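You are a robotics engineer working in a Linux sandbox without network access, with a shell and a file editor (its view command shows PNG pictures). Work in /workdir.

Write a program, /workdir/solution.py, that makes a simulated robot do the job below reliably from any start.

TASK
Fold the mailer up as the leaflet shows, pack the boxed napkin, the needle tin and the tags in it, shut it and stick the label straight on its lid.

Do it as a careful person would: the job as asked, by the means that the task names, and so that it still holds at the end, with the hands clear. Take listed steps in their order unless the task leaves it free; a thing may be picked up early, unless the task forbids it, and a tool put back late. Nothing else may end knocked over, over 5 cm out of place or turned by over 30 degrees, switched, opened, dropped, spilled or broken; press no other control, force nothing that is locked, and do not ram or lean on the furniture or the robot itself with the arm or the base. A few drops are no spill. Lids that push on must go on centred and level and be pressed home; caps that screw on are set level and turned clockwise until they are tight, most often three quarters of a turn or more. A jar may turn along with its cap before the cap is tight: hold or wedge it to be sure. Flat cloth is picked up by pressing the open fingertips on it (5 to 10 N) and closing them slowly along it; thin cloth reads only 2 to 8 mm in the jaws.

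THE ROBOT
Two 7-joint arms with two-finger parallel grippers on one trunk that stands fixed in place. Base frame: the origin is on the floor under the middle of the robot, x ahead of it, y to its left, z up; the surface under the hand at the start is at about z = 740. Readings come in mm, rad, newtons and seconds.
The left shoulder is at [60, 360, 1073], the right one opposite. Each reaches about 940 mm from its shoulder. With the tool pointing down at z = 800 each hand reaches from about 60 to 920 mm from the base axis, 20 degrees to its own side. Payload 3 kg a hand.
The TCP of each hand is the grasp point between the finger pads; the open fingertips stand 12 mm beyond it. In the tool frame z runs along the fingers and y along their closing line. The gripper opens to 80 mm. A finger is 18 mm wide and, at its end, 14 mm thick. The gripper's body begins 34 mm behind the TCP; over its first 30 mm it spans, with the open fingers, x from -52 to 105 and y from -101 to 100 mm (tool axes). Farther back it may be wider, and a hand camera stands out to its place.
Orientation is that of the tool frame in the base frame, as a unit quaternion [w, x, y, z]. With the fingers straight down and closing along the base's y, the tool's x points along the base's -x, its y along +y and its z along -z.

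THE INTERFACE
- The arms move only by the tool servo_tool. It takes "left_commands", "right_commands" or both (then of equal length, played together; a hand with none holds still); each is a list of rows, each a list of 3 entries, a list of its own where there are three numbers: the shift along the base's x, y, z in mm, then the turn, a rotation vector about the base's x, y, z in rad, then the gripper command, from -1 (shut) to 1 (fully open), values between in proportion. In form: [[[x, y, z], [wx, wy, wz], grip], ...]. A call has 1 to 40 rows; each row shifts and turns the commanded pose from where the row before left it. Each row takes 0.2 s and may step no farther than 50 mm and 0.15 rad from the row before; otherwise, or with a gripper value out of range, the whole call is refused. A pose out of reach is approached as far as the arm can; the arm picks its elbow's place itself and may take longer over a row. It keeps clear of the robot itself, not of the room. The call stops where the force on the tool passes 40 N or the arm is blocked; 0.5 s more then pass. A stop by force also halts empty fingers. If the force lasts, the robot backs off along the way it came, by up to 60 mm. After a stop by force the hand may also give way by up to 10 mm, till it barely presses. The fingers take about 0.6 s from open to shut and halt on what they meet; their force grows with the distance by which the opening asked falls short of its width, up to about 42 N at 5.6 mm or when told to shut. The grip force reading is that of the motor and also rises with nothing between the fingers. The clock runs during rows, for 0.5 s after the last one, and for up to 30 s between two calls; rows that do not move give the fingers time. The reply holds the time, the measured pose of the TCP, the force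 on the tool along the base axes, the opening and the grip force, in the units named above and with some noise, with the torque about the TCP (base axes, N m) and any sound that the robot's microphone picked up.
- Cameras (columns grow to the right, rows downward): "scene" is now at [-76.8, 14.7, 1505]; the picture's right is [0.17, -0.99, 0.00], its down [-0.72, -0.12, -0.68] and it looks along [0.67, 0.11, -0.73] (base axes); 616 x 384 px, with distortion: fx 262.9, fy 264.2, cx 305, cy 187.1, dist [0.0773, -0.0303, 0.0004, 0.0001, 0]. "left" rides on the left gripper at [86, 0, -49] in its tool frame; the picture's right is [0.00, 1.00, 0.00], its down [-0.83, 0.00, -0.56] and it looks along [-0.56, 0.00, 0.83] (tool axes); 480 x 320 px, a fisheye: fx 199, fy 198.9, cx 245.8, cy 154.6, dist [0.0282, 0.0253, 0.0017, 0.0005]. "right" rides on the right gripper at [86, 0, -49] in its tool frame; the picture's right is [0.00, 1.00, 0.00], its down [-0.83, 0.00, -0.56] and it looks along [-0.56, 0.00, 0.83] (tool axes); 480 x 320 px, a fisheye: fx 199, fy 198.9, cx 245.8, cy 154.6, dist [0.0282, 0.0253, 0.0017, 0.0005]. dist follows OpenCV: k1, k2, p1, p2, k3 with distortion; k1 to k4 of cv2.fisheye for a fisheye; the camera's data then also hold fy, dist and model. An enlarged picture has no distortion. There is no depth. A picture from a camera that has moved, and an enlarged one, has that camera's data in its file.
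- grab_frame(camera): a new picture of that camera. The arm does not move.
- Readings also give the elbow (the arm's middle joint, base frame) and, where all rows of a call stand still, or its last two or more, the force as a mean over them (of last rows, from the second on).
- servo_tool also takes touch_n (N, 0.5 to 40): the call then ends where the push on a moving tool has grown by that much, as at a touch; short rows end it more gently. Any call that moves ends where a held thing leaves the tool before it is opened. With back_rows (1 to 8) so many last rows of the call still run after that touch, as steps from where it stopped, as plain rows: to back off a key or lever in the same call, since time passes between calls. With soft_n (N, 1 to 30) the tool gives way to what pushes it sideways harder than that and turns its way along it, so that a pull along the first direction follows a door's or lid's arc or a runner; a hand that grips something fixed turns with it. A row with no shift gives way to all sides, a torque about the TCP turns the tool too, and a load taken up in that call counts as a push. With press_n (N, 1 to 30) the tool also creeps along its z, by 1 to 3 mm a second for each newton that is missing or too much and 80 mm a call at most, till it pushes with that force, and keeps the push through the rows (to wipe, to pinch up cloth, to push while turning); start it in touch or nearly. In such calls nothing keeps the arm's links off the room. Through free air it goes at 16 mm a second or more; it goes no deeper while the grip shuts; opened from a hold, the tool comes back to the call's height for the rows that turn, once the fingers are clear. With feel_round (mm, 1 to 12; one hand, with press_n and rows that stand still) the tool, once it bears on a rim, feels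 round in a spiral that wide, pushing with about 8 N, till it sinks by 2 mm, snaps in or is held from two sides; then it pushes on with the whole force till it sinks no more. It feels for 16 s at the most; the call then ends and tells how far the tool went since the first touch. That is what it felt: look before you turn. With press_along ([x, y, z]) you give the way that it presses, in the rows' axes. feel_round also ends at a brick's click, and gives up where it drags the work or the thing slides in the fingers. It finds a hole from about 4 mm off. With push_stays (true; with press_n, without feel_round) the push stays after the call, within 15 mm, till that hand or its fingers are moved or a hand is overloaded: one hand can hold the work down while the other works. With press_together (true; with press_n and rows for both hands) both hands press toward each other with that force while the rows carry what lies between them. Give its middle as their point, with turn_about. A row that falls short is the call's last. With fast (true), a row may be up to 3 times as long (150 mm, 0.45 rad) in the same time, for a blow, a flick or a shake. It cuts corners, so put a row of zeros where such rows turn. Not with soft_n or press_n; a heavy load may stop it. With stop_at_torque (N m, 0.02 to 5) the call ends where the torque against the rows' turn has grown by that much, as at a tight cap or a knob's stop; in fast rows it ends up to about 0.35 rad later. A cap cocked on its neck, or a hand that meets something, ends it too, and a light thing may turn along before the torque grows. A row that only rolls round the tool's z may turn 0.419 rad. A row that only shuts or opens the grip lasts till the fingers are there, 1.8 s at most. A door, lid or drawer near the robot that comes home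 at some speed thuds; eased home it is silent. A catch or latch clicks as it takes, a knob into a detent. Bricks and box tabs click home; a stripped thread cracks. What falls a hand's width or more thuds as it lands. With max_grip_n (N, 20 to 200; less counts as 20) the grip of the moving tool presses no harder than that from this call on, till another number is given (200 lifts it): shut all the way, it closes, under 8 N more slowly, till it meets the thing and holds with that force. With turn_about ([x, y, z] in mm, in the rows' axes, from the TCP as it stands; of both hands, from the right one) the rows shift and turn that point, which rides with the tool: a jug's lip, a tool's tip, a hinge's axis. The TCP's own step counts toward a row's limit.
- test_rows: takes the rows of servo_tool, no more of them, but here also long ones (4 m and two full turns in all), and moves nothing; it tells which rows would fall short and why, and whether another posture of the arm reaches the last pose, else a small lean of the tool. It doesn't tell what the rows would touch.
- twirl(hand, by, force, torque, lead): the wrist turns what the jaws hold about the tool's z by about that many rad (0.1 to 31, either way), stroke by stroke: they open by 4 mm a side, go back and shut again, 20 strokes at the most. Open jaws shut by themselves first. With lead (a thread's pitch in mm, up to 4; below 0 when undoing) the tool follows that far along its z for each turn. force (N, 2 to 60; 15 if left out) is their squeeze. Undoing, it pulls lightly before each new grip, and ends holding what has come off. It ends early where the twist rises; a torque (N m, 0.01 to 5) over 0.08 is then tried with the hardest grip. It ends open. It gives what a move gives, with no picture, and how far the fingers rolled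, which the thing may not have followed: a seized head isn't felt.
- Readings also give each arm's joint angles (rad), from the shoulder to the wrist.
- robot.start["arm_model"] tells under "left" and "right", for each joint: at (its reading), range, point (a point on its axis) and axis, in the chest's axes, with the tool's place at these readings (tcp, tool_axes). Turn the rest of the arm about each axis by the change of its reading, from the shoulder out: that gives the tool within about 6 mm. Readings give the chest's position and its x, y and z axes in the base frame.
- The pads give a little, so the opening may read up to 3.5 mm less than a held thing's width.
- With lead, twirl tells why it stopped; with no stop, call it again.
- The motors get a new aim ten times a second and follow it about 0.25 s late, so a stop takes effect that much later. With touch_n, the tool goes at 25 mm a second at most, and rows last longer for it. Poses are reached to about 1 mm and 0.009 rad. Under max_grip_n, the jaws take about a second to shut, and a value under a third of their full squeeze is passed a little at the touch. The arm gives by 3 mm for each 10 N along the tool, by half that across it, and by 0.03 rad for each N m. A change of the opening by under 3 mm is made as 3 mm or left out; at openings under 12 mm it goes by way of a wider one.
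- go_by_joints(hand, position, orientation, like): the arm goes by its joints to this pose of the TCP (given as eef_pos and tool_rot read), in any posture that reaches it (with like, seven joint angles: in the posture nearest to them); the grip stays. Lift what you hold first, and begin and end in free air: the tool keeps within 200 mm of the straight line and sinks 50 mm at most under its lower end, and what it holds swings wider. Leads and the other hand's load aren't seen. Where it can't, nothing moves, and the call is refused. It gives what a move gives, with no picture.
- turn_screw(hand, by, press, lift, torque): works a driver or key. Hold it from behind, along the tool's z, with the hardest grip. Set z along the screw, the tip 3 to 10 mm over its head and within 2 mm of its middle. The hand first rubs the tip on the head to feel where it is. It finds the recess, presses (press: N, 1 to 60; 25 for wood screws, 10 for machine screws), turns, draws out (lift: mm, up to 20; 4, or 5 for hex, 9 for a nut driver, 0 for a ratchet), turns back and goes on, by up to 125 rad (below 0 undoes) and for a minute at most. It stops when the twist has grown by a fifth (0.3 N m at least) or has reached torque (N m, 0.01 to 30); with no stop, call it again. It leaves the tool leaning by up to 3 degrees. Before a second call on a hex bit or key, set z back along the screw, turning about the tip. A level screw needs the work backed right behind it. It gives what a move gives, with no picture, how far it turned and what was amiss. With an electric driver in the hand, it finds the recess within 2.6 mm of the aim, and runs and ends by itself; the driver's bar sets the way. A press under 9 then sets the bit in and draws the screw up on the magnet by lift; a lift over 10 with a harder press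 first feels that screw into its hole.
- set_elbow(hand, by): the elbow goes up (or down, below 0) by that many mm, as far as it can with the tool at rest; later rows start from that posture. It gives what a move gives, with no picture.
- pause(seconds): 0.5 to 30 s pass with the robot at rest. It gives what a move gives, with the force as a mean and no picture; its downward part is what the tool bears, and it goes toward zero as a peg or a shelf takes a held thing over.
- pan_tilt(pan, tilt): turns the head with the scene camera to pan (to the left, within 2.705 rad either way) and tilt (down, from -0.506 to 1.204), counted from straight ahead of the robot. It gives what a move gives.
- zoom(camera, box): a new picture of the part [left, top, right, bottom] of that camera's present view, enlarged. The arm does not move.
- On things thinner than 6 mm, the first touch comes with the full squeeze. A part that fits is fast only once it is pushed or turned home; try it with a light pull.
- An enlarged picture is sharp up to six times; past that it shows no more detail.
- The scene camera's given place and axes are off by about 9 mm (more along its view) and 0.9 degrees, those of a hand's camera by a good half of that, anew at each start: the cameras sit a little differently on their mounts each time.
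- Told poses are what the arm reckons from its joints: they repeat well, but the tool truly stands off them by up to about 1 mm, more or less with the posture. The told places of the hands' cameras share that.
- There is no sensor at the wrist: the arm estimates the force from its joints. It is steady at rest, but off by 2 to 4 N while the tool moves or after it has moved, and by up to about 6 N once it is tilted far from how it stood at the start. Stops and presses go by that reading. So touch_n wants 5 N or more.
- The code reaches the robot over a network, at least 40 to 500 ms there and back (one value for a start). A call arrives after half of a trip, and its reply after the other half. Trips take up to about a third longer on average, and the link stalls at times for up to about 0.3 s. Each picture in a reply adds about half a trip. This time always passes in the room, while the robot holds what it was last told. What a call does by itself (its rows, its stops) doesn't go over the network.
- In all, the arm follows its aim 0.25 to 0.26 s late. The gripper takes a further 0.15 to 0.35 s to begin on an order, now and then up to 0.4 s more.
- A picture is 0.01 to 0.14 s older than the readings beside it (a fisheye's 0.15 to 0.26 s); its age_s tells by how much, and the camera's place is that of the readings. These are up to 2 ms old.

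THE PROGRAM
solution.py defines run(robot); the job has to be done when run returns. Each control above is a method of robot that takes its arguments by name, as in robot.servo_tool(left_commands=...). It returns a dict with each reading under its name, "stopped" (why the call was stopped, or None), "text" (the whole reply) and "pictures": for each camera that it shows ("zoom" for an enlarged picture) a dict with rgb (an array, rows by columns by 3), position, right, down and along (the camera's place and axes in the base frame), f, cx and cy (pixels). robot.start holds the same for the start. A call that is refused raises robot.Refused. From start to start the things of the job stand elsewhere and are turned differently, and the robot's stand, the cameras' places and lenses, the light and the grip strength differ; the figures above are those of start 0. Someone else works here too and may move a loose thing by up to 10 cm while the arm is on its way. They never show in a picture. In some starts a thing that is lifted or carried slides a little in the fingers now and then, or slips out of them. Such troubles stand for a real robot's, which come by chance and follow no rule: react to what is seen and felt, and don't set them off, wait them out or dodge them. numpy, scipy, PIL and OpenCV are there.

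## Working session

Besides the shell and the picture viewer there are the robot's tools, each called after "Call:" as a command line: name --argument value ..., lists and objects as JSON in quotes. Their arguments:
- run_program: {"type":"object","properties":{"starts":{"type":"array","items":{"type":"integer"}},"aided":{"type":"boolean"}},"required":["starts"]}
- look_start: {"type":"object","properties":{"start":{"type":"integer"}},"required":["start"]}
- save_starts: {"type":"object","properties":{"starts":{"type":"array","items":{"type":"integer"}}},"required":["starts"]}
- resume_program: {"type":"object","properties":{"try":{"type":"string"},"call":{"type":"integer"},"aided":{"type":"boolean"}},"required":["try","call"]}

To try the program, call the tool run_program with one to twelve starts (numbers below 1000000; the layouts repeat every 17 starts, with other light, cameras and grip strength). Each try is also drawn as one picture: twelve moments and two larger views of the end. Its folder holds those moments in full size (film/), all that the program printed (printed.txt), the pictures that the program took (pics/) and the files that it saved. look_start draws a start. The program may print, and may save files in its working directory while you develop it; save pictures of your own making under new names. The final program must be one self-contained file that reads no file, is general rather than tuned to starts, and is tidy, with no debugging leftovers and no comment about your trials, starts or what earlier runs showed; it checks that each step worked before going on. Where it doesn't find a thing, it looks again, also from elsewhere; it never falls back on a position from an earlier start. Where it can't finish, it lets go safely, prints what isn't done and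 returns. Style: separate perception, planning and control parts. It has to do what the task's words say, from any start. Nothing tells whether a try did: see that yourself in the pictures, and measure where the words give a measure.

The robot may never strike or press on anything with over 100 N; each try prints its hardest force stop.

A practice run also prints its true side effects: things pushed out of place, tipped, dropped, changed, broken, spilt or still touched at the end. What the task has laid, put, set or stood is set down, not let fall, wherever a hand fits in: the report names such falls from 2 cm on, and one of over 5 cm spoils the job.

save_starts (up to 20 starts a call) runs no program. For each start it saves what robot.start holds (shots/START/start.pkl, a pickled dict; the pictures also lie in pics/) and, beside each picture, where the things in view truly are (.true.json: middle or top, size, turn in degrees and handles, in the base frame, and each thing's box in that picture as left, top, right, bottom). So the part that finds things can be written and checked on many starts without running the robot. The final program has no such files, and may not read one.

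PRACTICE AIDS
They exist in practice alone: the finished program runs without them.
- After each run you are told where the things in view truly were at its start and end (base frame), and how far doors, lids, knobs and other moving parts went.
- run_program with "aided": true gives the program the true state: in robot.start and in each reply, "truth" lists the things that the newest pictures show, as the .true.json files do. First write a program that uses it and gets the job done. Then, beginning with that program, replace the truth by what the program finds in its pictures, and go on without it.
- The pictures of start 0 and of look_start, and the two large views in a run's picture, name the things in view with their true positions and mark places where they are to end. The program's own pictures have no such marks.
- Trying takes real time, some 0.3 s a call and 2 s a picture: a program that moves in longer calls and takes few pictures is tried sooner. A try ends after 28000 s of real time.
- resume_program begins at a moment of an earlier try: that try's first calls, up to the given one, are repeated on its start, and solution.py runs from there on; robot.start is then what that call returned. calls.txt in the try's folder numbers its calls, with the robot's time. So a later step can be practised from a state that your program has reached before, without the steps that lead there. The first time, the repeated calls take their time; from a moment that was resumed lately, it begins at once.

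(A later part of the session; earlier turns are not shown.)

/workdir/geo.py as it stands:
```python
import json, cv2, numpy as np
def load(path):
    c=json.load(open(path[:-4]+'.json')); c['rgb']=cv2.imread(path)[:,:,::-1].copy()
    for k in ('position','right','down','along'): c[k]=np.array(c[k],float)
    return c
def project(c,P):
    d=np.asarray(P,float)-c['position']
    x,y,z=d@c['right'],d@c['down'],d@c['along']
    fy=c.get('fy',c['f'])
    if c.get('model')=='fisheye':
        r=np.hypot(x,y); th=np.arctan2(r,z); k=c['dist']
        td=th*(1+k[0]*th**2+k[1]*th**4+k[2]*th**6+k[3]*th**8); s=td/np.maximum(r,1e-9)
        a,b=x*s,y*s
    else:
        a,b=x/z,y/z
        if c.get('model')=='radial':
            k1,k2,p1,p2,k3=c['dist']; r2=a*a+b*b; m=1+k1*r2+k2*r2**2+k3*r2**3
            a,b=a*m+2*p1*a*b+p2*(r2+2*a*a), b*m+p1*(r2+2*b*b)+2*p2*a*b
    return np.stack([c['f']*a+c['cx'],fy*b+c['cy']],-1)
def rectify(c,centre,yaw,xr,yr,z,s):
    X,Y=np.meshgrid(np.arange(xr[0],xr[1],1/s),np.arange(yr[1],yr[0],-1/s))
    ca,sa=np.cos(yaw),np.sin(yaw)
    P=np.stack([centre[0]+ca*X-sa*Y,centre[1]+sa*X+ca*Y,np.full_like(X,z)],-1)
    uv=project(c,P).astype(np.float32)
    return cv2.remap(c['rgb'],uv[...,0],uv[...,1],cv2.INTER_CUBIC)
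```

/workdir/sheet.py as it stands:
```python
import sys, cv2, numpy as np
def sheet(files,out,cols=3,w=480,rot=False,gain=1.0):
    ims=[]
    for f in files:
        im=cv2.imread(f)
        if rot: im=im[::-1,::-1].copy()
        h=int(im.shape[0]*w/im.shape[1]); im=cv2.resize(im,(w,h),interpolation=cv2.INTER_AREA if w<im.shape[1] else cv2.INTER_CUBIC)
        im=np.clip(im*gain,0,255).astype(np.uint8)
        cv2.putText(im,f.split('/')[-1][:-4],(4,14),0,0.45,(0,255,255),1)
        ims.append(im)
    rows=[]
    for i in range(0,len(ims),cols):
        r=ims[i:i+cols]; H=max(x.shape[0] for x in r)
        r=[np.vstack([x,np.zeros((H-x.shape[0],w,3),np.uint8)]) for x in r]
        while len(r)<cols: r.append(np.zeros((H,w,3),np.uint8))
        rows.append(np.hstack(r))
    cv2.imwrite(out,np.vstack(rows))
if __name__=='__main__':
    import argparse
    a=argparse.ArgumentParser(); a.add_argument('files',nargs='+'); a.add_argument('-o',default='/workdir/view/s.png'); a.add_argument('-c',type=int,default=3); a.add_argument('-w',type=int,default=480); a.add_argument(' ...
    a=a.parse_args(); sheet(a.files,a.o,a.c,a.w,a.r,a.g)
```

View /workdir/view/a.png

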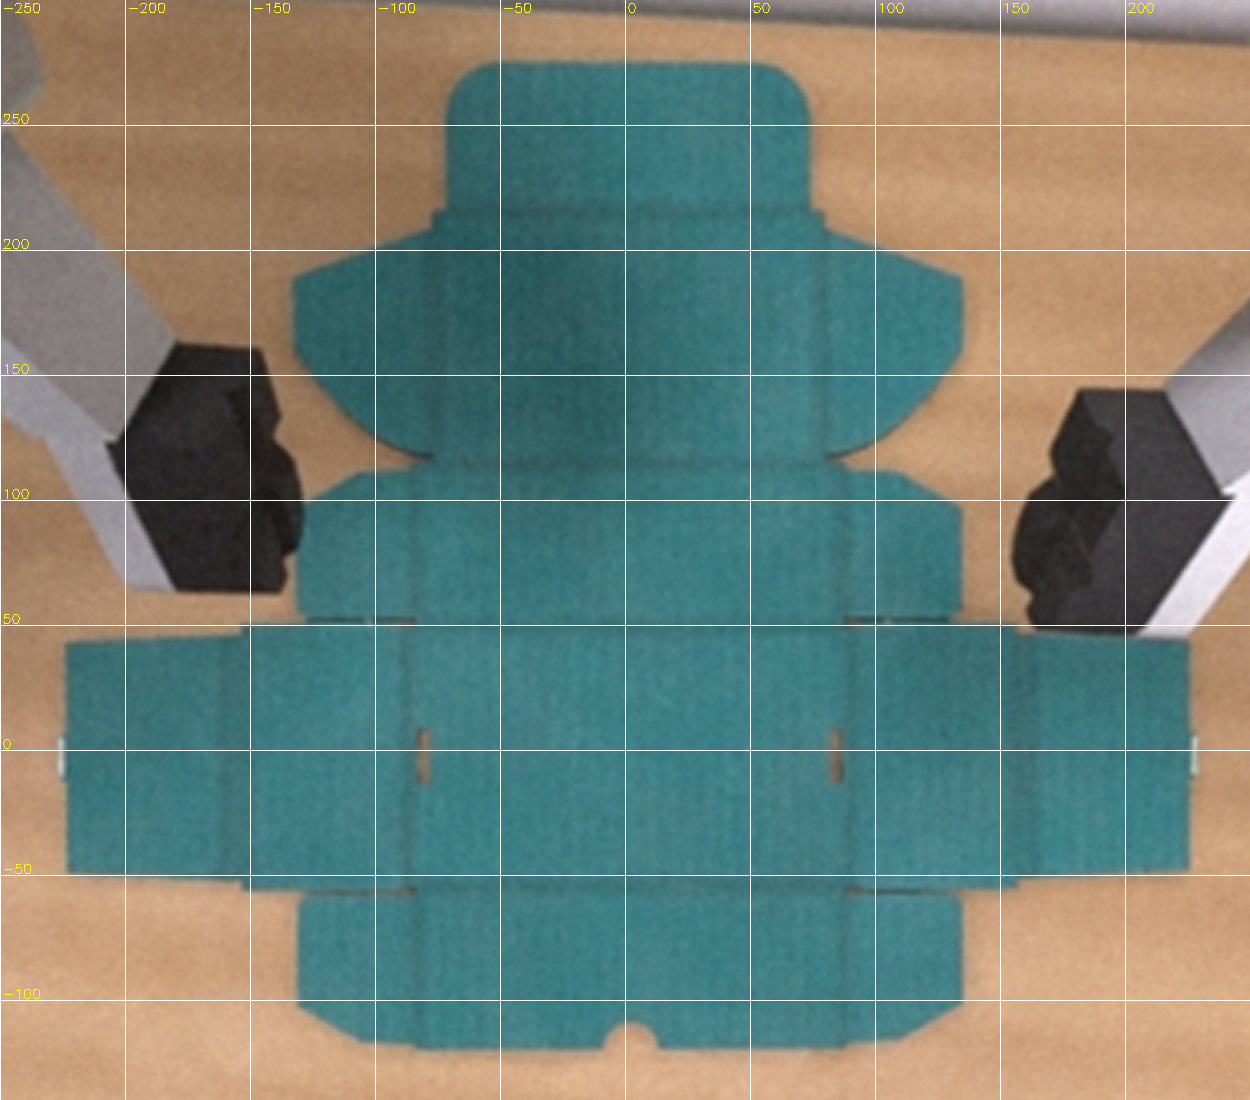

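```bash
cd /workdir
cat > lib.py <<'EOF'
import numpy as np, cv2, json, os
from scipy.spatial.transform import Rotation as Rot
np.set_printoptions(precision=1,suppress=True,linewidth=200)
rad=np.radians
def R_of(q): return Rot.from_quat([q[1],q[2],q[3],q[0]]).as_matrix()
def rx(d): return Rot.from_euler('x',d,degrees=True).as_matrix()
def ry(d): return Rot.from_euler('y',d,degrees=True).as_matrix()
def rz(d): return Rot.from_euler('z',d,degrees=True).as_matrix()
def project(c,P):
    d=np.asarray(P,float)-c['position']
    x,y,z=d@c['right'],d@c['down'],d@c['along']
    fy=c.get('fy',c['f'])
    if c.get('model')=='fisheye':
        r=np.hypot(x,y); th=np.arctan2(r,z); k=c['dist']
        td=th*(1+k[0]*th**2+k[1]*th**4+k[2]*th**6+k[3]*th**8); s=td/np.maximum(r,1e-9)
        a,b=x*s,y*s
    else:
        a,b=x/z,y/z
        if c.get('model')=='radial':
            k1,k2,p1,p2,k3=c['dist']; r2=a*a+b*b; m=1+k1*r2+k2*r2**2+k3*r2**3
            a,b=a*m+2*p1*a*b+p2*(r2+2*a*a), b*m+p1*(r2+2*b*b)+2*p2*a*b
    return np.stack([c['f']*a+c['cx'],fy*b+c['cy']],-1)
def G(w): return w/40-1
# tool in mailer frame. spin 0: camera on the -Y side, fingers close along X.
DOWN=np.array([[0,-1,0],[-1,0,0],[0,0,-1.]])
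def tool(spin=0,lx=0,ly=0):
    """lx: body leans toward +X, ly: toward +Y (deg)"""
    return rx(-ly)@ry(lx)@rz(spin)@DOWN
SHORT={'mailer front wall':'F','mailer back wall':'B','mailer lid':'Lid','mailer tuck flap':'Tuck'}
for s in ('left','right'):
    for a,b in (('outer wall','O'),('wall top','T'),('inner wall','I'),('front ear','fe'),('back ear','be'),('lid wing','W')):
        SHORT[f'mailer {s} {a}']=s[0]+b
class Dev:
    def __init__(s,robot):
        s.r=robot; s.st=robot.start; s.T={}; s.cam={}
        s.cmd={}; s.grip={}
        s.note(s.st)
        for h in ('left','right'):
            s.cmd[h]=s.meas(h); w=s.st[h+'_grip_width']; s.grip[h]=1.0 if w>78 else (-1.0 if w<5 else G(w))
        s.o=np.zeros(3); s.A=np.eye(3); s.n=0
    def note(s,r):
        if 'left_eef_pos' in r: s.st=r
        for k,v in r.get('pictures',{}).items(): s.cam[k]=v
        s.fresh=[]
        for t in r.get('truth') or []: s.T[t['name']]=t; s.fresh.append(t['name'])
        return r
    def frame(s,c=None,yaw=None):
        if c is None:
            m=s.T['mailer']; c=m['centre']; yaw=m['yaw']
        s.o=np.array([c[0],c[1],740.]); s.A=rz(yaw)
    def meas(s,h): return np.array(s.st[h+'_eef_pos'],float),R_of(s.st[h+'_tool_rot'])
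    def W(s,p,R,off=(0,0,12)):
        """world TCP pose which puts the tool point off at p (mailer frame)"""
        Rw=s.A@R; return s.o+s.A@np.asarray(p,float)-Rw@np.asarray(off,float),Rw
    def tip(s,h,off=(0,0,12)):
        p,R=s.meas(h); return s.A.T@(p+R@np.asarray(off,float)-s.o)
    def F(s,h): return s.A.T@np.array(s.st[h+'_ft_force'])
    def rows(s,h,wps,step,ang):
        out=[]; p,R=s.cmd[h]; g=s.grip[h]; segs=[]
        for w in wps:
            p1,R1=w[0],w[1]; g1=w[2] if len(w)>2 and w[2] is not None else g
            d=p1-p; v=Rot.from_matrix(R1@R.T).as_rotvec()
            segs.append((d,v,g,g1,int(max(np.linalg.norm(d)/step,np.linalg.norm(v)/ang)-1e-6)+1))
            p,R,g=p1,R1,g1
        return segs
    def go(s,left=None,right=None,step=40,ang=0.14,say=None,**kw):
        plan={h:s.rows(h,w if isinstance(w,list) else [w],step,ang) for h,w in (('left',left),('right',right)) if w is not None}
        nseg=max(len(v) for v in plan.values()); rows={h:[] for h in plan}
        for i in range(nseg):
            n=max(v[i][4] for v in plan.values() if i<len(v))
            for h,v in plan.items():
                if i<len(v):
                    d,w,g0,g1,_=v[i]
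                    rows[h]+=[[list(d/n),list(w/n),float(g0+(g1-g0)*(k+1)/n)] for k in range(n)]
                else: rows[h]+=[[[0,0,0],[0,0,0],v[-1][3]]]*n
        N=len(next(iter(rows.values())))
        for i in range(0,N,40):
            r=s.note(s.r.servo_tool(**{h+'_commands':v[i:i+40] for h,v in rows.items()},**kw)); s.n+=1
            for h,v in rows.items():
                p,R=s.cmd[h]
                for d,w,g in v[i:i+40]: p=p+d; R=Rot.from_rotvec(w).as_matrix()@R
                s.cmd[h]=(p,R); s.grip[h]=g
            extra=[l for l in r['text'].split('\n') if not l.startswith(('time','left_','right_','chest','head pan','left joints allow','right joints allow'))]
            if extra: print('    !',extra)
            if r['stopped'] or 'press_n' in kw or 'out of reach' in r['text']:
                for h in rows: s.cmd[h]=s.meas(h)
            if r['stopped']: break
        if say is not None: s.show(say,list(plan))
        return r
    def show(s,say='',hands=('left','right')):
        t=f"{say:14s} t={s.st['time']:.0f}"
        for h in hands: t+=f" | {h[0]} tip{s.tip(h)} lag{s.A.T@(s.meas(h)[0]-s.cmd[h][0])} F{s.F(h)} w{s.st[h+'_grip_width']:.1f}/{s.st[h+'_finger_force']:.0f}"
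        print(t,'|',s.angles())
    def angles(s):
        t=' '.join(f"{SHORT[n]}={s.T[n]['now']:.0f}" for n in sorted(s.fresh,key=lambda n:SHORT.get(n,'')) if n in SHORT and abs(s.T[n]['now'])>0.4)
        if 'mailer' in s.fresh:
            m=s.T['mailer']; t+=f" M{s.A.T@(np.array(m['centre'])-s.o)} yaw{m['yaw']:.0f} tilt{m['tilt']}"
        return t
    def snap(s,say='',at=(0,0,30),r=170,cam='scene'):
        if cam not in s.cam or cam!='scene': s.note(s.r.grab_frame(camera=cam))
        c=s.cam[cam]; P=s.o+s.A@np.asarray(at,float); u=project(c,P); k=c['f']*r/np.linalg.norm(P-c['position'])
        H,W=c['rgb'].shape[:2]; kx=k*(1.6 if cam=='scene' else 1)
        box=[int(max(0,u[0]-kx)),int(max(0,u[1]-k)),int(min(W,u[0]+kx)),int(min(H,u[1]+k))]
        s.note(s.r.zoom(camera=cam,box=box)); print(f'  snap {say}:',s.angles())
    def look(s,cam,say=''):
        s.note(s.r.grab_frame(camera=cam)); print(f'  look {say}:',s.angles())
    def pause(s,t,say=None):
        s.note(s.r.pause(seconds=t))
        if say is not None: s.show(say)
EOF
cat > solution.py <<'EOF'
import sys; sys.path.insert(0,'/workdir')
from lib import *
def run(robot):
    d=Dev(robot); d.frame()
    # finger geometry: touch the table in front of the blank
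    R=tool(0)
    d.go(left=d.W([-170,-100,30],R)+(-1,),say='above')
    d.go(left=d.W([-170,-100,-5],R),touch_n=5,step=5,say='touch')
    d.go(left=d.cmd['left'],say='still')
    d.go(left=d.W([-170,-100,10],R),say='up')
    for z in (2,0,-2,-4): d.go(left=d.W([-170,-100,z],R),say=f'z{z}')
    d.go(left=d.W([-170,-100,30],R),say='up')
    # hold the base with left
    RL=tool(0,-25,10)
    RL=tool(90,-25,0)
    d.go(left=d.W([-65,25,30],RL),say='above base')
    d.go(left=d.W([-65,25,-5],RL),touch_n=6,step=5,say='touch base')
    d.go(left=d.cmd['left'],press_n=10,push_stays=True,say='hold')
    RR=tool(0,15,0)
    d.go(right=[d.W([65,-135,200],RR)+(-1,),d.W([65,-135,20],RR)],say='right above')
    d.go(right=d.W([65,-135,-5],RR),touch_n=5,step=5,say='touch table')
    z=d.tip('right')[2]+2
    d.snap()
    for y in (-128,-126,-124,-122):
        d.go(right=d.W([65,y,z],RR),say=f'y{y}')
    d.snap()
    for a in (5,10,20,30):
        d.go(right=d.W([65,-51.5-9-61.5*np.cos(rad(a)),z+65*np.sin(rad(a))],RR),step=3,say=f'a{a}')
    d.snap()
    d.look('right')
    d.go(right=d.W([65,-150,40],RR),say='away')
    d.snap()
EOF
```

```text
(no output)
```

Call:
run_program --starts '[10]' --aided true

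```text
start 10: the program ran to its end; ended at 30 s after 28 calls; force stops 1, the hardest at 40 N; side effects: mailer is still touched; picture: runs/004_start10/film.png
truly, at the start (base frame, mm): mailer middle [453.0, 136.0, 741.0], turned -86.0 degrees; boxed napkin middle [512.0, -239.0, 754.0], turned -173.0 degrees; mailer inside top [457.0, 136.0, 743.0], turned -86.0 degrees; needle tin middle [553.0, -155.0, 754.0], turned -180.0 degrees; tags middle [457.0, -163.0, 754.0], turned -171.0 degrees; label middle [521.0, -334.0, 821.0], turned -175.0 degrees; mailer back wall middle [537.0, 142.0, 741.0], turned to -0.0 degrees (shut 90.0, open 0.0); mailer lid middle [619.0, 149.0, 741.0], turned to -0.0 degrees (shut 90.0, open 0.0); label feeder middle [525.0, -379.0, 783.0], turned -175.0 degrees; mailer left lid wing middle [611.0, 249.0, 741.0], turned to 0.0 degrees (shut 90.0, open 0.0); mailer left back ear middle [527.0, 250.0, 741.0], turned to 0.0 degrees (shut 90.0, open 0.0); mailer right lid wing middle [626.0, 48.0, 741.0], turned to 0.0 degrees (shut 90.0, open 0.0); mailer right back ear middle [544.0, 35.0, 741.0], turned to 0.0 degrees (shut 90.0, open 0.0); mailer tuck flap middle [698.0, 155.0, 741.0], turned to -0.0 degrees (shut 90.0, open 0.0); mailer left outer wall middle [444.0, 257.0, 741.0], turned to -0.0 degrees (shut 90.0, open 0.0); mailer right outer wall middle [462.0, 15.0, 741.0], turned to -0.0 degrees (shut 90.0, open 0.0)
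truly, at the end (base frame, mm): mailer middle [454.0, 136.0, 741.0], turned -85.0 degrees; boxed napkin middle [512.0, -239.0, 754.0], turned -173.0 degrees; mailer inside top [458.0, 136.0, 743.0], turned -85.0 degrees; needle tin middle [553.0, -155.0, 754.0], turned -180.0 degrees; tags middle [457.0, -163.0, 754.0], turned -171.0 degrees; label middle [521.0, -334.0, 821.0], turned -175.0 degrees; mailer left outer wall middle [444.0, 256.0, 742.0], turned to 0.1 degrees (shut 90.0, open 0.0); mailer left back ear middle [528.0, 250.0, 742.0], turned to 0.1 degrees (shut 90.0, open 0.0); mailer back wall middle [538.0, 143.0, 742.0], turned to 0.0 degrees (shut 90.0, open 0.0); mailer left wall top middle [441.0, 292.0, 742.0], turned to -0.0 degrees (shut 90.0, open 0.0); mailer right front ear middle [381.0, 22.0, 742.0], turned to -0.0 degrees (shut 90.0, open 0.0); mailer front wall middle [371.0, 129.0, 742.0], turned to 0.9 degrees (shut 90.0, open 0.0); mailer left front ear middle [363.0, 236.0, 742.0], turned to 0.0 degrees (shut 90.0, open 0.0); mailer left inner wall middle [438.0, 327.0, 742.0], turned to -0.0 degrees (shut 90.0, open 0.0); mailer left lid wing middle [611.0, 250.0, 742.0], turned to 0.1 degrees (shut 90.0, open 0.0); mailer lid middle [620.0, 150.0, 742.0], turned to -0.0 degrees (shut 90.0, open 0.0)
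truly, parts that move: mailer back wall turns from 90 (shut) to 0 (open) degrees: -0 at the start, -0 to -0 on the way, 0 at the end; mailer lid turns from 90 (shut) to 0 (open) degrees: -0 at the start, -0 to -0 on the way, -0 at the end; mailer left lid wing turns from 90 (shut) to 0 (open) degrees: 0 at the start, 0 to 0.1 on the way, 0.1 at the end; mailer left back ear turns from 90 (shut) to 0 (open) degrees: 0 at the start, 0 to 0.1 on the way, 0.1 at the end; mailer right lid wing turns from 90 (shut) to 0 (open) degrees: 0 at the start, 0 to 0 on the way, 0 at the end; mailer right back ear turns from 90 (shut) to 0 (open) degrees: 0 at the start, 0 to 0 on the way, -0 at the end; mailer tuck flap turns from 90 (shut) to 0 (open) degrees: -0 at the start, -0 to -0 on the way, -0 at the end; mailer left outer wall turns from 90 (shut) to 0 (open) degrees: -0 at the start, -0 to 0.1 on the way, 0.1 at the end
 7. ] lag[0. 0. 0.] F[ 0.5 -2.7  1.9] w0.0/0 |  M[0. 0. 1.] yaw-86 tilt0
    ! ['stops so far: 1, the hardest at 40 N']
hold           t=15 | l tip[-64.8  25.8   6.9] lag[0. 0. 0.] F[-1.  -3.6  7. ] w0.0/0 |  M[0. 0. 1.] yaw-86 tilt0
    ! ['stops so far: 1, the hardest at 40 N']
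right above    t=19 | r tip[  64.7 -135.6   19.8] lag[-0.3 -0.6 -0.2] F[-3.2 -1.3  2.3] w0.0/16 |  M[0. 0. 1.] yaw-86 tilt0
    ! ['stops so far: 1, the hardest at 40 N', "stopped in row 5 (right hand): the force on the tool changed by as much as was asked; the commanded pose now lies on the row's line, as far along as the tool got"]
touch table    t=21 | r tip[  64.5 -135.2    4.1] lag[0. 0. 0.] F[-1.8 -0.4  1.1] w0.0/16 |  M[0. 0. 1.] yaw-86 tilt0
  snap :  M[0. 0. 1.] yaw-86 tilt0
    ! ['stops so far: 1, the hardest at 40 N']
y-128          t=22 | r tip[  65.2 -127.7    6.5] lag[0.2 0.3 0.4] F[-2.1 -1.   0.3] w0.0/16 |  M[0. 0. 1.] yaw-86 tilt0
    ! ['stops so far: 1, the hardest at 40 N']
y-126          t=22 | r tip[  64.6 -125.4    6.5] lag[-0.4  0.6  0.4] F[-0.6 -1.5  1.3] w0.0/16 |  M[0. 0. 1.] yaw-86 tilt0
    ! ['stops so far: 1, the hardest at 40 N']
y-124          t=23 | r tip[  65.2 -123.9    5.5] lag[ 0.2  0.1 -0.6] F[-1.5 -2.5  1.4] w0.0/16 |  M[0. 0. 1.] yaw-86 tilt0
    ! ['stops so far: 1, the hardest at 40 N']
y-122          t=24 | r tip[  65.6 -122.7    6. ] lag[ 0.6 -0.7 -0.1] F[ 1.  -4.9  0.3] w0.0/16 |  M[0.1 1.  1. ] yaw-85 tilt0
  snap :  M[0.1 1.  1. ] yaw-85 tilt0
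    ! ['stops so far: 1, the hardest at 40 N']
a5             t=25 | r tip[  64.8 -121.6   11.3] lag[-0.2  0.1 -0.5] F[-1.6 -2.9  0.2] w0.0/16 | F=1 M[0.1 1.  1. ] yaw-85 tilt0
    ! ['stops so far: 1, the hardest at 40 N']
a10            t=26 | r tip[  64.8 -120.2   16.9] lag[-0.2  0.8 -0.5] F[ 0.1 -1.7 -0.5] w0.0/17 | F=1 M[0.1 1.  1. ] yaw-85 tilt0
    ! ['stops so far: 1, the hardest at 40 N']
a20            t=27 | r tip[  65.7 -118.5   28.1] lag[ 0.7 -0.2 -0.2] F[-1.4  0.2 -0.4] w0.0/16 | F=1 M[0.1 1.  1. ] yaw-85 tilt0
    ! ['stops so far: 1, the hardest at 40 N']
a30            t=29 | r tip[  65.  -113.9   38.6] lag[ 0.  -0.2  0. ] F[-1.2 -2.1 -0.7] w0.0/17 | F=1 M[0.1 1.  1. ] yaw-85 tilt0
  snap : F=1 M[0.1 1.  1. ] yaw-85 tilt0
  look : F=1 M[0.1 1.  1. ] yaw-85 tilt0
    ! ['stops so far: 1, the hardest at 40 N']
away           t=30 | r tip[  66.2 -150.2   40.4] lag[ 1.2 -0.2  0.4] F[-1.3 -0.4  0.6] w0.0/16 | F=1 M[0.1 1.  1. ] yaw-85 tilt0
  snap : F=1 M[0.1 1.  1. ] yaw-85 tilt0
```

```bash
cd /workdir; head -16 runs/004_start10/printed.txt; cd runs/004_start10/pics; python3 /workdir/sheet.py $(ls *.png | tail -n +4) -w 616 -c 2 -g 1.2
```

```text
above          t=2 | l tip[-169.7 -100.7   30.3] lag[ 0.3 -0.7  0.3] F[ 0.7 -1.4  0.9] w0.0/15 |  M[0. 0. 1.] yaw-86 tilt0
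    ! ['stops so far: 1, the hardest at 40 N', 'stopped in row 7 (left hand): the force on the tool passed its limit at 40 N (the readings are from after the stop); the commanded pose is now the measured one']
touch          t=4 | l tip[-169.4 -100.2    0.4] lag[0. 0. 0.] F[ 0.2 -2.5  3.4] w0.0/0 |  M[0. 0. 1.] yaw-86 tilt0
    ! ['stops so far: 1, the hardest at 40 N']
still          t=5 | l tip[-169.4 -100.2    0.5] lag[0.  0.  0.1] F[ 0.9 -1.  -0.3] w0.0/0 |  M[0. 0. 1.] yaw-86 tilt0
    ! ['stops so far: 1, the hardest at 40 N']
up             t=6 | l tip[-170.6  -99.9    9.9] lag[-0.6  0.1 -0.1] F[ 2.  -1.4  0.6] w0.0/0 |  M[0. 0. 1.] yaw-86 tilt0
    ! ['stops so far: 1, the hardest at 40 N']
z2             t=7 | l tip[-170.3  -99.3    1.6] lag[-0.3  0.7 -0.4] F[ 1.6 -2.1  1.1] w0.0/0 |  M[0. 0. 1.] yaw-86 tilt0
    ! ['stops so far: 1, the hardest at 40 N']
z0             t=7 | l tip[-170.6  -99.3    0.2] lag[-0.6  0.7  0.2] F[ 1.2 -0.8  2.1] w0.0/0 |  M[0. 0. 1.] yaw-86 tilt0
    ! ['stops so far: 1, the hardest at 40 N']
z-2            t=8 | l tip[-170.7  -99.4    0.2] lag[-0.7  0.6  2.2] F[ 0.9 -2.4  7.5] w0.0/0 |  M[0. 0. 1.] yaw-86 tilt0
    ! ['stops so far: 1, the hardest at 40 N']
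z-4            t=9 | l tip[-170.7  -99.4    0.2] lag[-0.7  0.6  4.2] F[ 0.2 -3.5 14. ] w0.0/0 |  M[0. 0. 1.] yaw-86 tilt0
    ! ['stops so far: 1, the hardest at 40 N']
```

View /workdir/view/s.png

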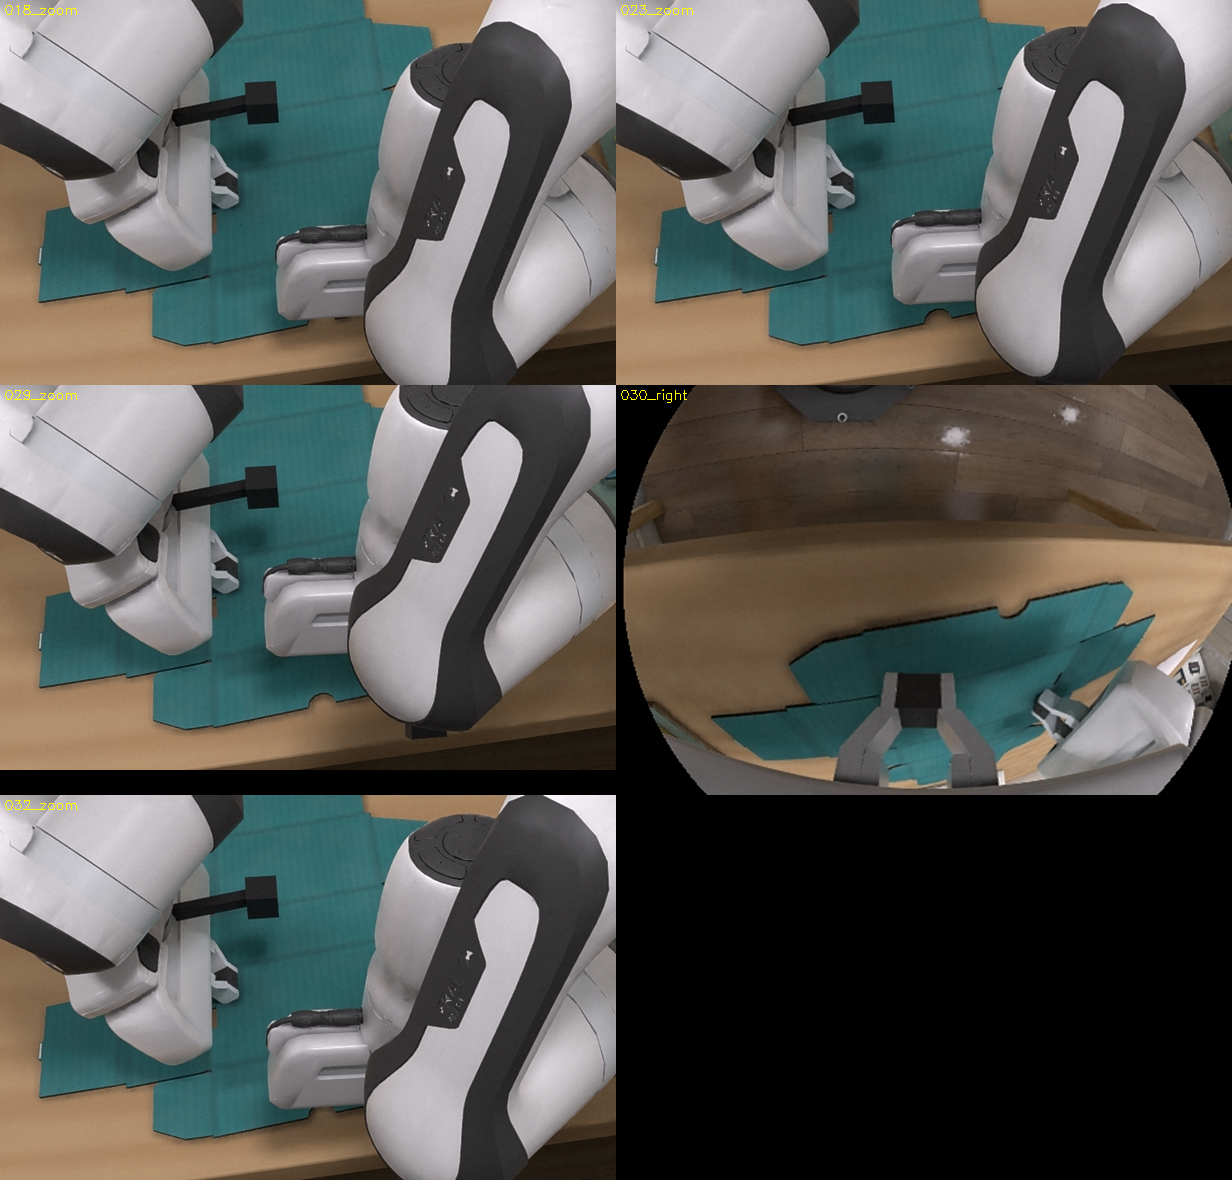

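```bash
cd /workdir; sed -i "s/'left joints allow','right joints allow'/'left joints allow','right joints allow','stops so far'/" lib.py; cat > solution.py <<'EOF'
import sys; sys.path.insert(0,'/workdir')
from lib import *
def run(robot):
    d=Dev(robot); d.frame()
    RL=tool(-90,-20,0)
    d.go(left=[d.W([-60,0,60],RL)+(1,),d.W([-60,0,10],RL)],say='above base')
    d.go(left=d.W([-60,0,1],RL),step=2,say='touch base')
    RR=tool(0,0,0)
    d.go(right=[d.W([70,-135,200],RR)+(-1,),d.W([70,-135,20],RR)],say='right above')
    d.go(right=d.W([70,-135,0.5],RR),step=4,say='touch table')
    d.look('right')
    z=0.5
    for y in (-128,-126,-124.5,-123.5):
        d.go(right=d.W([70,y,z],RR),say=f'y{y}')
    for a in (3,6,10,15,20,30):
        d.go(right=d.W([70,-51.5-9-63*np.cos(rad(a)),z+63*np.sin(rad(a))],RR),step=3,say=f'a{a}')
    d.snap()
    d.look('right')
    d.go(right=d.W([70,-150,30],RR),say='away')
    d.pause(2,'wait')
    d.snap()
EOF
```

```text
(no output)
```

Call:
run_program --starts '[10]' --aided true

```text
start 10: the program ran to its end; ended at 23 s after 20 calls; force stops 0; side effects: mailer is still touched; mailer front is still touched; mailer back is still touched; picture: runs/005_start10/film.png
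truly, at the start (base frame, mm): mailer middle [453.0, 136.0, 741.0], turned -86.0 degrees; boxed napkin middle [512.0, -239.0, 754.0], turned -173.0 degrees; mailer inside top [457.0, 136.0, 743.0], turned -86.0 degrees; needle tin middle [553.0, -155.0, 754.0], turned -180.0 degrees; tags middle [457.0, -163.0, 754.0], turned -171.0 degrees; label middle [521.0, -334.0, 821.0], turned -175.0 degrees; mailer back wall middle [537.0, 142.0, 741.0], turned to -0.0 degrees (shut 90.0, open 0.0); mailer lid middle [619.0, 149.0, 741.0], turned to -0.0 degrees (shut 90.0, open 0.0); label feeder middle [525.0, -379.0, 783.0], turned -175.0 degrees; mailer left lid wing middle [611.0, 249.0, 741.0], turned to 0.0 degrees (shut 90.0, open 0.0); mailer left back ear middle [527.0, 250.0, 741.0], turned to 0.0 degrees (shut 90.0, open 0.0); mailer right lid wing middle [626.0, 48.0, 741.0], turned to 0.0 degrees (shut 90.0, open 0.0); mailer right back ear middle [544.0, 35.0, 741.0], turned to 0.0 degrees (shut 90.0, open 0.0); mailer tuck flap middle [698.0, 155.0, 741.0], turned to -0.0 degrees (shut 90.0, open 0.0); mailer left outer wall middle [444.0, 257.0, 741.0], turned to -0.0 degrees (shut 90.0, open 0.0); mailer right outer wall middle [462.0, 15.0, 741.0], turned to -0.0 degrees (shut 90.0, open 0.0)
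truly, at the end (base frame, mm): mailer middle [453.0, 136.0, 741.0], turned -86.0 degrees; boxed napkin middle [512.0, -239.0, 754.0], turned -173.0 degrees; mailer inside top [457.0, 136.0, 743.0], turned -86.0 degrees; needle tin middle [553.0, -155.0, 754.0], turned -180.0 degrees; tags middle [457.0, -163.0, 754.0], turned -171.0 degrees; label middle [521.0, -334.0, 821.0], turned -175.0 degrees; mailer left outer wall middle [444.0, 257.0, 741.0], turned to 0.0 degrees (shut 90.0, open 0.0); mailer right front ear middle [379.0, 22.0, 742.0], turned to -0.0 degrees (shut 90.0, open 0.0); mailer left wall top middle [441.0, 292.0, 742.0], turned to -0.0 degrees (shut 90.0, open 0.0); mailer left front ear middle [363.0, 237.0, 742.0], turned to 0.0 degrees (shut 90.0, open 0.0); mailer left back ear middle [527.0, 250.0, 741.0], turned to 0.0 degrees (shut 90.0, open 0.0); mailer front wall middle [370.0, 130.0, 742.0], turned to 0.0 degrees (shut 90.0, open 0.0); mailer back wall middle [537.0, 142.0, 741.0], turned to 0.0 degrees (shut 90.0, open 0.0); mailer left inner wall middle [439.0, 327.0, 742.0], turned to -0.0 degrees (shut 90.0, open 0.0); mailer right outer wall middle [462.0, 15.0, 742.0], turned to -0.0 degrees (shut 90.0, open 0.0); mailer left lid wing middle [611.0, 249.0, 741.0], turned to 0.0 degrees (shut 90.0, open 0.0)
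truly, parts that move: mailer back wall turns from 90 (shut) to 0 (open) degrees: -0 at the start, -0 to -0 on the way, 0 at the end; mailer lid turns from 90 (shut) to 0 (open) degrees: -0 at the start, -0 to -0 on the way, -0 at the end; mailer left lid wing turns from 90 (shut) to 0 (open) degrees: 0 at the start, 0 to 0 on the way, 0 at the end; mailer left back ear turns from 90 (shut) to 0 (open) degrees: 0 at the start, 0 to 0 on the way, 0 at the end; mailer right lid wing turns from 90 (shut) to 0 (open) degrees: 0 at the start, 0 to 0 on the way, 0 at the end; mailer right back ear turns from 90 (shut) to 0 (open) degrees: 0 at the start, 0 to 0 on the way, 0 at the end; mailer tuck flap turns from 90 (shut) to 0 (open) degrees: -0 at the start, -0 to -0 on the way, -0 at the end; mailer left outer wall turns from 90 (shut) to 0 (open) degrees: -0 at the start, -0 to -0 on the way, 0 at the end
above base     t=3 | l tip[-58.8  -0.1  10.4] lag[ 1.1 -0.1  0.4] F[ 0.8 -0.6  1.5] w80.0/0 |  M[0. 0. 1.] yaw-86 tilt0
touch base     t=5 | l tip[-59.    0.    6.1] lag[1.  0.  5.1] F[ 1.5 -1.6 13.8] w80.0/0 |  M[0. 0. 1.] yaw-86 tilt0
right above    t=9 | r tip[  70.3 -136.    20.6] lag[ 0.4 -1.   0.6] F[-1.2 -1.8 -0.7] w0.0/17 |  M[0. 0. 1.] yaw-86 tilt0
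touch table    t=10 | r tip[  70.4 -135.8    1.4] lag[ 0.5 -0.8  0.9] F[-1.7 -1.1  0.8] w0.0/17 |  M[0. 0. 1.] yaw-86 tilt0
  look :  M[0. 0. 1.] yaw-86 tilt0
y-128          t=11 | r tip[  70.7 -128.5    0.7] lag[ 0.7 -0.5  0.2] F[-1.7 -2.6 -0.1] w0.0/18 |  M[0. 0. 1.] yaw-86 tilt0
y-126          t=12 | r tip[  70.1 -126.6    1. ] lag[ 0.1 -0.6  0.5] F[ 0.4 -3.9  0.3] w0.0/17 |  M[0. 0. 1.] yaw-86 tilt0
y-124.5        t=12 | r tip[  70.5 -125.6    1. ] lag[ 0.5 -1.1  0.5] F[ 0.4 -4.5  0.1] w0.0/17 |  M[0. 0. 1.] yaw-86 tilt0
y-123.5        t=13 | r tip[  70.3 -124.1    1.1] lag[ 0.3 -0.6  0.6] F[ 1.6 -2.5  0.5] w0.0/17 |  M[0. 0. 1.] yaw-86 tilt0
a3             t=14 | r tip[  70.3 -124.4    3.8] lag[ 0.4 -1.   0. ] F[ 0.5 -1.3 -1.7] w0.0/18 |  M[0. 0. 1.] yaw-86 tilt0
a6             t=15 | r tip[  70.4 -123.8    7.3] lag[ 0.4 -0.7  0.2] F[-0.2 -2.  -0.6] w0.0/17 |  M[0. 0. 1.] yaw-86 tilt0
a10            t=16 | r tip[  70.3 -123.1   12.4] lag[ 0.4 -0.6  1. ] F[-2.  -1.1  0. ] w0.0/17 |  M[0. 0. 1.] yaw-86 tilt0
a15            t=17 | r tip[  70.7 -122.2   17.3] lag[ 0.7 -0.9  0.5] F[-0.7 -0.9 -1.4] w0.0/17 |  M[0. 0. 1.] yaw-86 tilt0
a20            t=18 | r tip[  70.1 -120.9   22.3] lag[ 0.1 -1.2  0.3] F[-0.8 -2.   0.4] w0.0/18 |  M[0. 0. 1.] yaw-86 tilt0
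a30            t=19 | r tip[  70.1 -116.    32.5] lag[ 0.1 -1.   0.5] F[-0.3 -1.5 -0.7] w0.0/17 |  M[0. 0. 1.] yaw-86 tilt0
  snap :  M[0. 0. 1.] yaw-86 tilt0
  look :  M[0. 0. 1.] yaw-86 tilt0
away           t=20 | r tip[  70.7 -150.5   30.2] lag[ 0.8 -0.5  0.2] F[-0.9 -1.7  0.4] w0.0/17 |  M[0. 0. 1.] yaw-86 tilt0
wait           t=23 | l tip[-59.1   0.    6.1] lag[0.9 0.  5.1] F[ 1.4 -2.3 16.9] w80.0/0 | r tip[  70.5 -150.6   30.2] lag[ 0.6 -0.6  0.2] F[-0.2 -2.1  1.2] w0.0/17 |  M[0. 0. 1.] yaw-86 tilt0
  snap :  M[0. 0. 1.] yaw-86 tilt0
```

```bash
cd /workdir; python3 - <<'EOF'
s=open('lib.py').read()
s=s.replace("""            m=s.T['mailer']; c=m['centre']; yaw=m['yaw']
""","""            m=s.T['mailer']; c=m['centre']; yaw=m['yaw']
            src=[(0,0)];dst=[c[:2]]
            for n in s.fresh:
                k=SHORT.get(n)
                if k in PIV and (k in ('F','B','lO','rO') or all(abs(s.T[x].get('now',0))<1 for x in s.fresh)): src.append(PIV[k]); dst.append(s.T[n]['pivot'][:2])
            if len(src)>3:
                a=np.array(src,float)@[1,1j]; b=np.array(dst,float)@[1,1j]; q=np.sum(np.conj(a-a.mean())*(b-b.mean()))+np.exp(1j*rad(yaw))*3000; q/=abs(q)
                o=b.mean()-q*a.mean(); c=[o.real,o.imag]; yaw=np.degrees(np.angle(q))
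            print('  frame',np.array(c),round(yaw,2))
""")
s=s.replace("class Dev:","""PIV={'F':(0,-51.5),'B':(0,51.5),'Lid':(0,116.5),'Tuck':(0,216.4)}
for sg,k in ((-1,'l'),(1,'r')):
    for n,(x,y) in {'O':(88.2,0),'T':(153.4,0),'I':(160.2,0),'fe':(85,-84.7),'be':(85,84.7),'W':(76.8,165)}.items(): PIV[k+n]=(sg*x,y)
class Dev:""")
open('lib.py','w').write(s)
EOF
cat > solution.py <<'EOF'
import sys; sys.path.insert(0,'/workdir')
from lib import *
def run(robot):
    d=Dev(robot); d.frame()
    RL=tool(-90,-20,0)
    d.go(left=[d.W([-60,0,60],RL)+(G(64),),d.W([-60,0,10],RL)],say='above base')
    d.go(left=d.W([-60,0,0],RL),step=2,say='touch base')
    RR=tool(0,0,0)
    d.go(right=[d.W([70,-135,200],RR)+(-1,),d.W([70,-135,20],RR)],say='right above')
    d.go(right=d.W([70,-135,0.],RR),step=4,say='touch table')
    d.look('right')
    z=0.
    for y in (-126,-124,-123,-122,-121,-120):
        d.go(right=d.W([70,y,z],RR),say=f'y{y}')
    d.snap(cam='right',at=(70,-120,0),r=40)
    r=120-51.5-6
    for a in (3,6,10,15,20,30):
        d.go(right=d.W([70,-51.5-6-r*np.cos(rad(a)),z+r*np.sin(rad(a))],RR),step=3,say=f'a{a}')
    d.snap()
    d.look('right')
    d.go(right=d.W([70,-150,30],RR),say='away')
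    d.pause(2,'wait')
EOF
cat > show.sh <<'EOF'
#!/bin/bash
cd /workdir/runs; r=$(ls -d * | tail -${1:-1} | head -1); echo $r; cat $r/printed.txt
EOF
chmod +x show.sh
```

```text
(no output)
```

Call:
run_program --starts '[10]' --aided true

```text
start 10: the program ran to its end; ended at 25 s after 23 calls; force stops 0; side effects: mailer is still touched; picture: runs/006_start10/film.png
truly, at the start (base frame, mm): mailer middle [453.0, 136.0, 741.0], turned -86.0 degrees; boxed napkin middle [512.0, -239.0, 754.0], turned -173.0 degrees; mailer inside top [457.0, 136.0, 743.0], turned -86.0 degrees; needle tin middle [553.0, -155.0, 754.0], turned -180.0 degrees; tags middle [457.0, -163.0, 754.0], turned -171.0 degrees; label middle [521.0, -334.0, 821.0], turned -175.0 degrees; mailer back wall middle [537.0, 142.0, 741.0], turned to -0.0 degrees (shut 90.0, open 0.0); mailer lid middle [619.0, 149.0, 741.0], turned to -0.0 degrees (shut 90.0, open 0.0); label feeder middle [525.0, -379.0, 783.0], turned -175.0 degrees; mailer left lid wing middle [611.0, 249.0, 741.0], turned to 0.0 degrees (shut 90.0, open 0.0); mailer left back ear middle [527.0, 250.0, 741.0], turned to 0.0 degrees (shut 90.0, open 0.0); mailer right lid wing middle [626.0, 48.0, 741.0], turned to 0.0 degrees (shut 90.0, open 0.0); mailer right back ear middle [544.0, 35.0, 741.0], turned to 0.0 degrees (shut 90.0, open 0.0); mailer tuck flap middle [698.0, 155.0, 741.0], turned to -0.0 degrees (shut 90.0, open 0.0); mailer left outer wall middle [444.0, 257.0, 741.0], turned to -0.0 degrees (shut 90.0, open 0.0); mailer right outer wall middle [462.0, 15.0, 741.0], turned to -0.0 degrees (shut 90.0, open 0.0)
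truly, at the end (base frame, mm): mailer middle [455.0, 137.0, 741.0], turned -85.0 degrees; boxed napkin middle [512.0, -239.0, 754.0], turned -173.0 degrees; mailer inside top [459.0, 137.0, 743.0], turned -85.0 degrees; needle tin middle [553.0, -155.0, 754.0], turned -180.0 degrees; tags middle [457.0, -163.0, 754.0], turned -171.0 degrees; label middle [521.0, -334.0, 821.0], turned -175.0 degrees; mailer left outer wall middle [444.0, 257.0, 741.0], turned to 0.0 degrees (shut 90.0, open 0.0); mailer right front ear middle [383.0, 22.0, 742.0], turned to 0.0 degrees (shut 90.0, open 0.0); mailer left wall top middle [441.0, 293.0, 742.0], turned to -0.0 degrees (shut 90.0, open 0.0); mailer left front ear middle [363.0, 236.0, 742.0], turned to 0.0 degrees (shut 90.0, open 0.0); mailer left back ear middle [528.0, 251.0, 742.0], turned to 0.0 degrees (shut 90.0, open 0.0); mailer front wall middle [372.0, 129.0, 741.0], turned to 0.0 degrees (shut 90.0, open 0.0); mailer back wall middle [539.0, 144.0, 742.0], turned to 0.0 degrees (shut 90.0, open 0.0); mailer left inner wall middle [438.0, 328.0, 742.0], turned to -0.0 degrees (shut 90.0, open 0.0); mailer right outer wall middle [466.0, 16.0, 742.0], turned to 0.0 degrees (shut 90.0, open 0.0); mailer left lid wing middle [612.0, 252.0, 742.0], turned to 0.0 degrees (shut 90.0, open 0.0)
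truly, parts that move: mailer back wall turns from 90 (shut) to 0 (open) degrees: -0 at the start, -0 to -0 on the way, 0 at the end; mailer lid turns from 90 (shut) to 0 (open) degrees: -0 at the start, -0 to -0 on the way, -0 at the end; mailer left lid wing turns from 90 (shut) to 0 (open) degrees: 0 at the start, 0 to 0 on the way, 0 at the end; mailer left back ear turns from 90 (shut) to 0 (open) degrees: 0 at the start, 0 to 0 on the way, 0 at the end; mailer right lid wing turns from 90 (shut) to 0 (open) degrees: 0 at the start, 0 to 0 on the way, 0 at the end; mailer right back ear turns from 90 (shut) to 0 (open) degrees: 0 at the start, 0 to 0 on the way, 0 at the end; mailer tuck flap turns from 90 (shut) to 0 (open) degrees: -0 at the start, -0 to -0 on the way, -0 at the end; mailer left outer wall turns from 90 (shut) to 0 (open) degrees: -0 at the start, -0 to -0 on the way, 0 at the end
9 -1.1  1.4] w65.5/0 |  M[ 0.  -0.1  1. ] yaw-86 tilt0
touch base     t=5 | l tip[-59.8  -0.4   6. ] lag[ 0.1 -0.5  6. ] F[ 1.9 -3.1 17.1] w65.5/0 |  M[ 0.  -0.1  1. ] yaw-86 tilt0
right above    t=9 | r tip[  70.6 -135.2   20.1] lag[ 0.6 -0.2  0.1] F[-0.8 -1.3 -0.6] w0.0/16 |  M[ 0.  -0.1  1. ] yaw-86 tilt0
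touch table    t=10 | r tip[  70.9 -135.6    0.9] lag[ 0.8 -0.6  0.9] F[-1.  -1.2  0.8] w0.0/16 |  M[ 0.  -0.1  1. ] yaw-86 tilt0
  look :  M[ 0.  -0.1  1. ] yaw-86 tilt0
y-126          t=11 | r tip[  70.4 -126.2    0.9] lag[ 0.3 -0.2  0.9] F[-0.8 -3.  -0.5] w0.0/17 |  M[ 0.  -0.1  1. ] yaw-86 tilt0
y-124          t=12 | r tip[  70.9 -124.7    1.3] lag[ 0.9 -0.7  1.3] F[ 0.  -3.9 -0.5] w0.0/16 |  M[ 0.  -0.1  1. ] yaw-86 tilt0
y-123          t=12 | r tip[  70.8 -124.3    0.9] lag[ 0.8 -1.3  0.9] F[ 1.3 -8.   0.3] w0.0/16 |  M[ 0.  -0.1  1. ] yaw-86 tilt0
y-122          t=13 | r tip[  70.9 -124.     0.8] lag[ 0.8 -2.   0.8] F[ 1.5 -8.7  1. ] w0.0/16 |  M[0.1 0.9 1. ] yaw-85 tilt0
y-121          t=14 | r tip[  70.9 -123.2    0.9] lag[ 0.9 -2.2  0.9] F[  1.3 -10.4   0.6] w0.0/16 |  M[0.1 0.9 1. ] yaw-85 tilt0
y-120          t=15 | r tip[  71.  -122.8    0.9] lag[ 0.9 -2.8  0.9] F[  1.9 -11.1   0.8] w0.0/16 |  M[0.1 0.9 1. ] yaw-85 tilt0
  snap :  M[0.1 0.9 1. ] yaw-85 tilt0
a3             t=16 | r tip[  71.1 -122.     3.2] lag[ 1.1 -2.1 -0.1] F[ 0.4 -5.5 -1.6] w0.0/17 | F=2 M[-0.8  2.   1. ] yaw-85 tilt0
a6             t=17 | r tip[  71.2 -121.4    6.1] lag[ 1.1 -1.7 -0.4] F[ 0.7 -6.5 -2.4] w0.0/16 | F=4 M[-0.8  2.   1. ] yaw-85 tilt0
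a10            t=18 | r tip[  71.2 -120.5   10.2] lag[ 1.2 -1.4 -0.7] F[ 0.2 -4.5 -2. ] w0.0/17 | F=8 M[-0.8  2.   1. ] yaw-85 tilt0
a15            t=19 | r tip[  71.  -118.    16.9] lag[ 1.  -0.2  0.7] F[-0.  -1.7 -1.7] w0.0/17 |  M[-0.7  3.   1. ] yaw-85 tilt0
a20            t=20 | r tip[  70.9 -116.4   21.7] lag[ 0.9 -0.2  0.3] F[-0.3 -1.5 -0.1] w0.0/17 |  M[-0.8  2.   1. ] yaw-85 tilt0
a30            t=21 | r tip[  70.4 -112.5   32.4] lag[ 0.4 -0.9  1.2] F[-0.5 -2.2 -1.4] w0.0/17 |  M[-0.8  2.   1. ] yaw-85 tilt0
  snap :  M[-0.8  2.   1. ] yaw-85 tilt0
  look :  M[-0.8  2.   1. ] yaw-85 tilt0
away           t=22 | r tip[  70.7 -150.1   31.1] lag[ 0.6 -0.1  1.1] F[-1.4  0.   0.2] w0.0/16 |  M[-0.8  2.   1. ] yaw-85 tilt0
wait           t=25 | l tip[-60.6   0.6   6. ] lag[-0.6  0.5  6. ] F[ 1.6 -0.1 16.1] w65.5/0 | r tip[  70.7 -150.1   31.2] lag[ 0.6 -0.1  1.2] F[-1.4 -0.5  0.4] w0.0/16 |  M[-0.8  2.   1. ] yaw-85 tilt0
```

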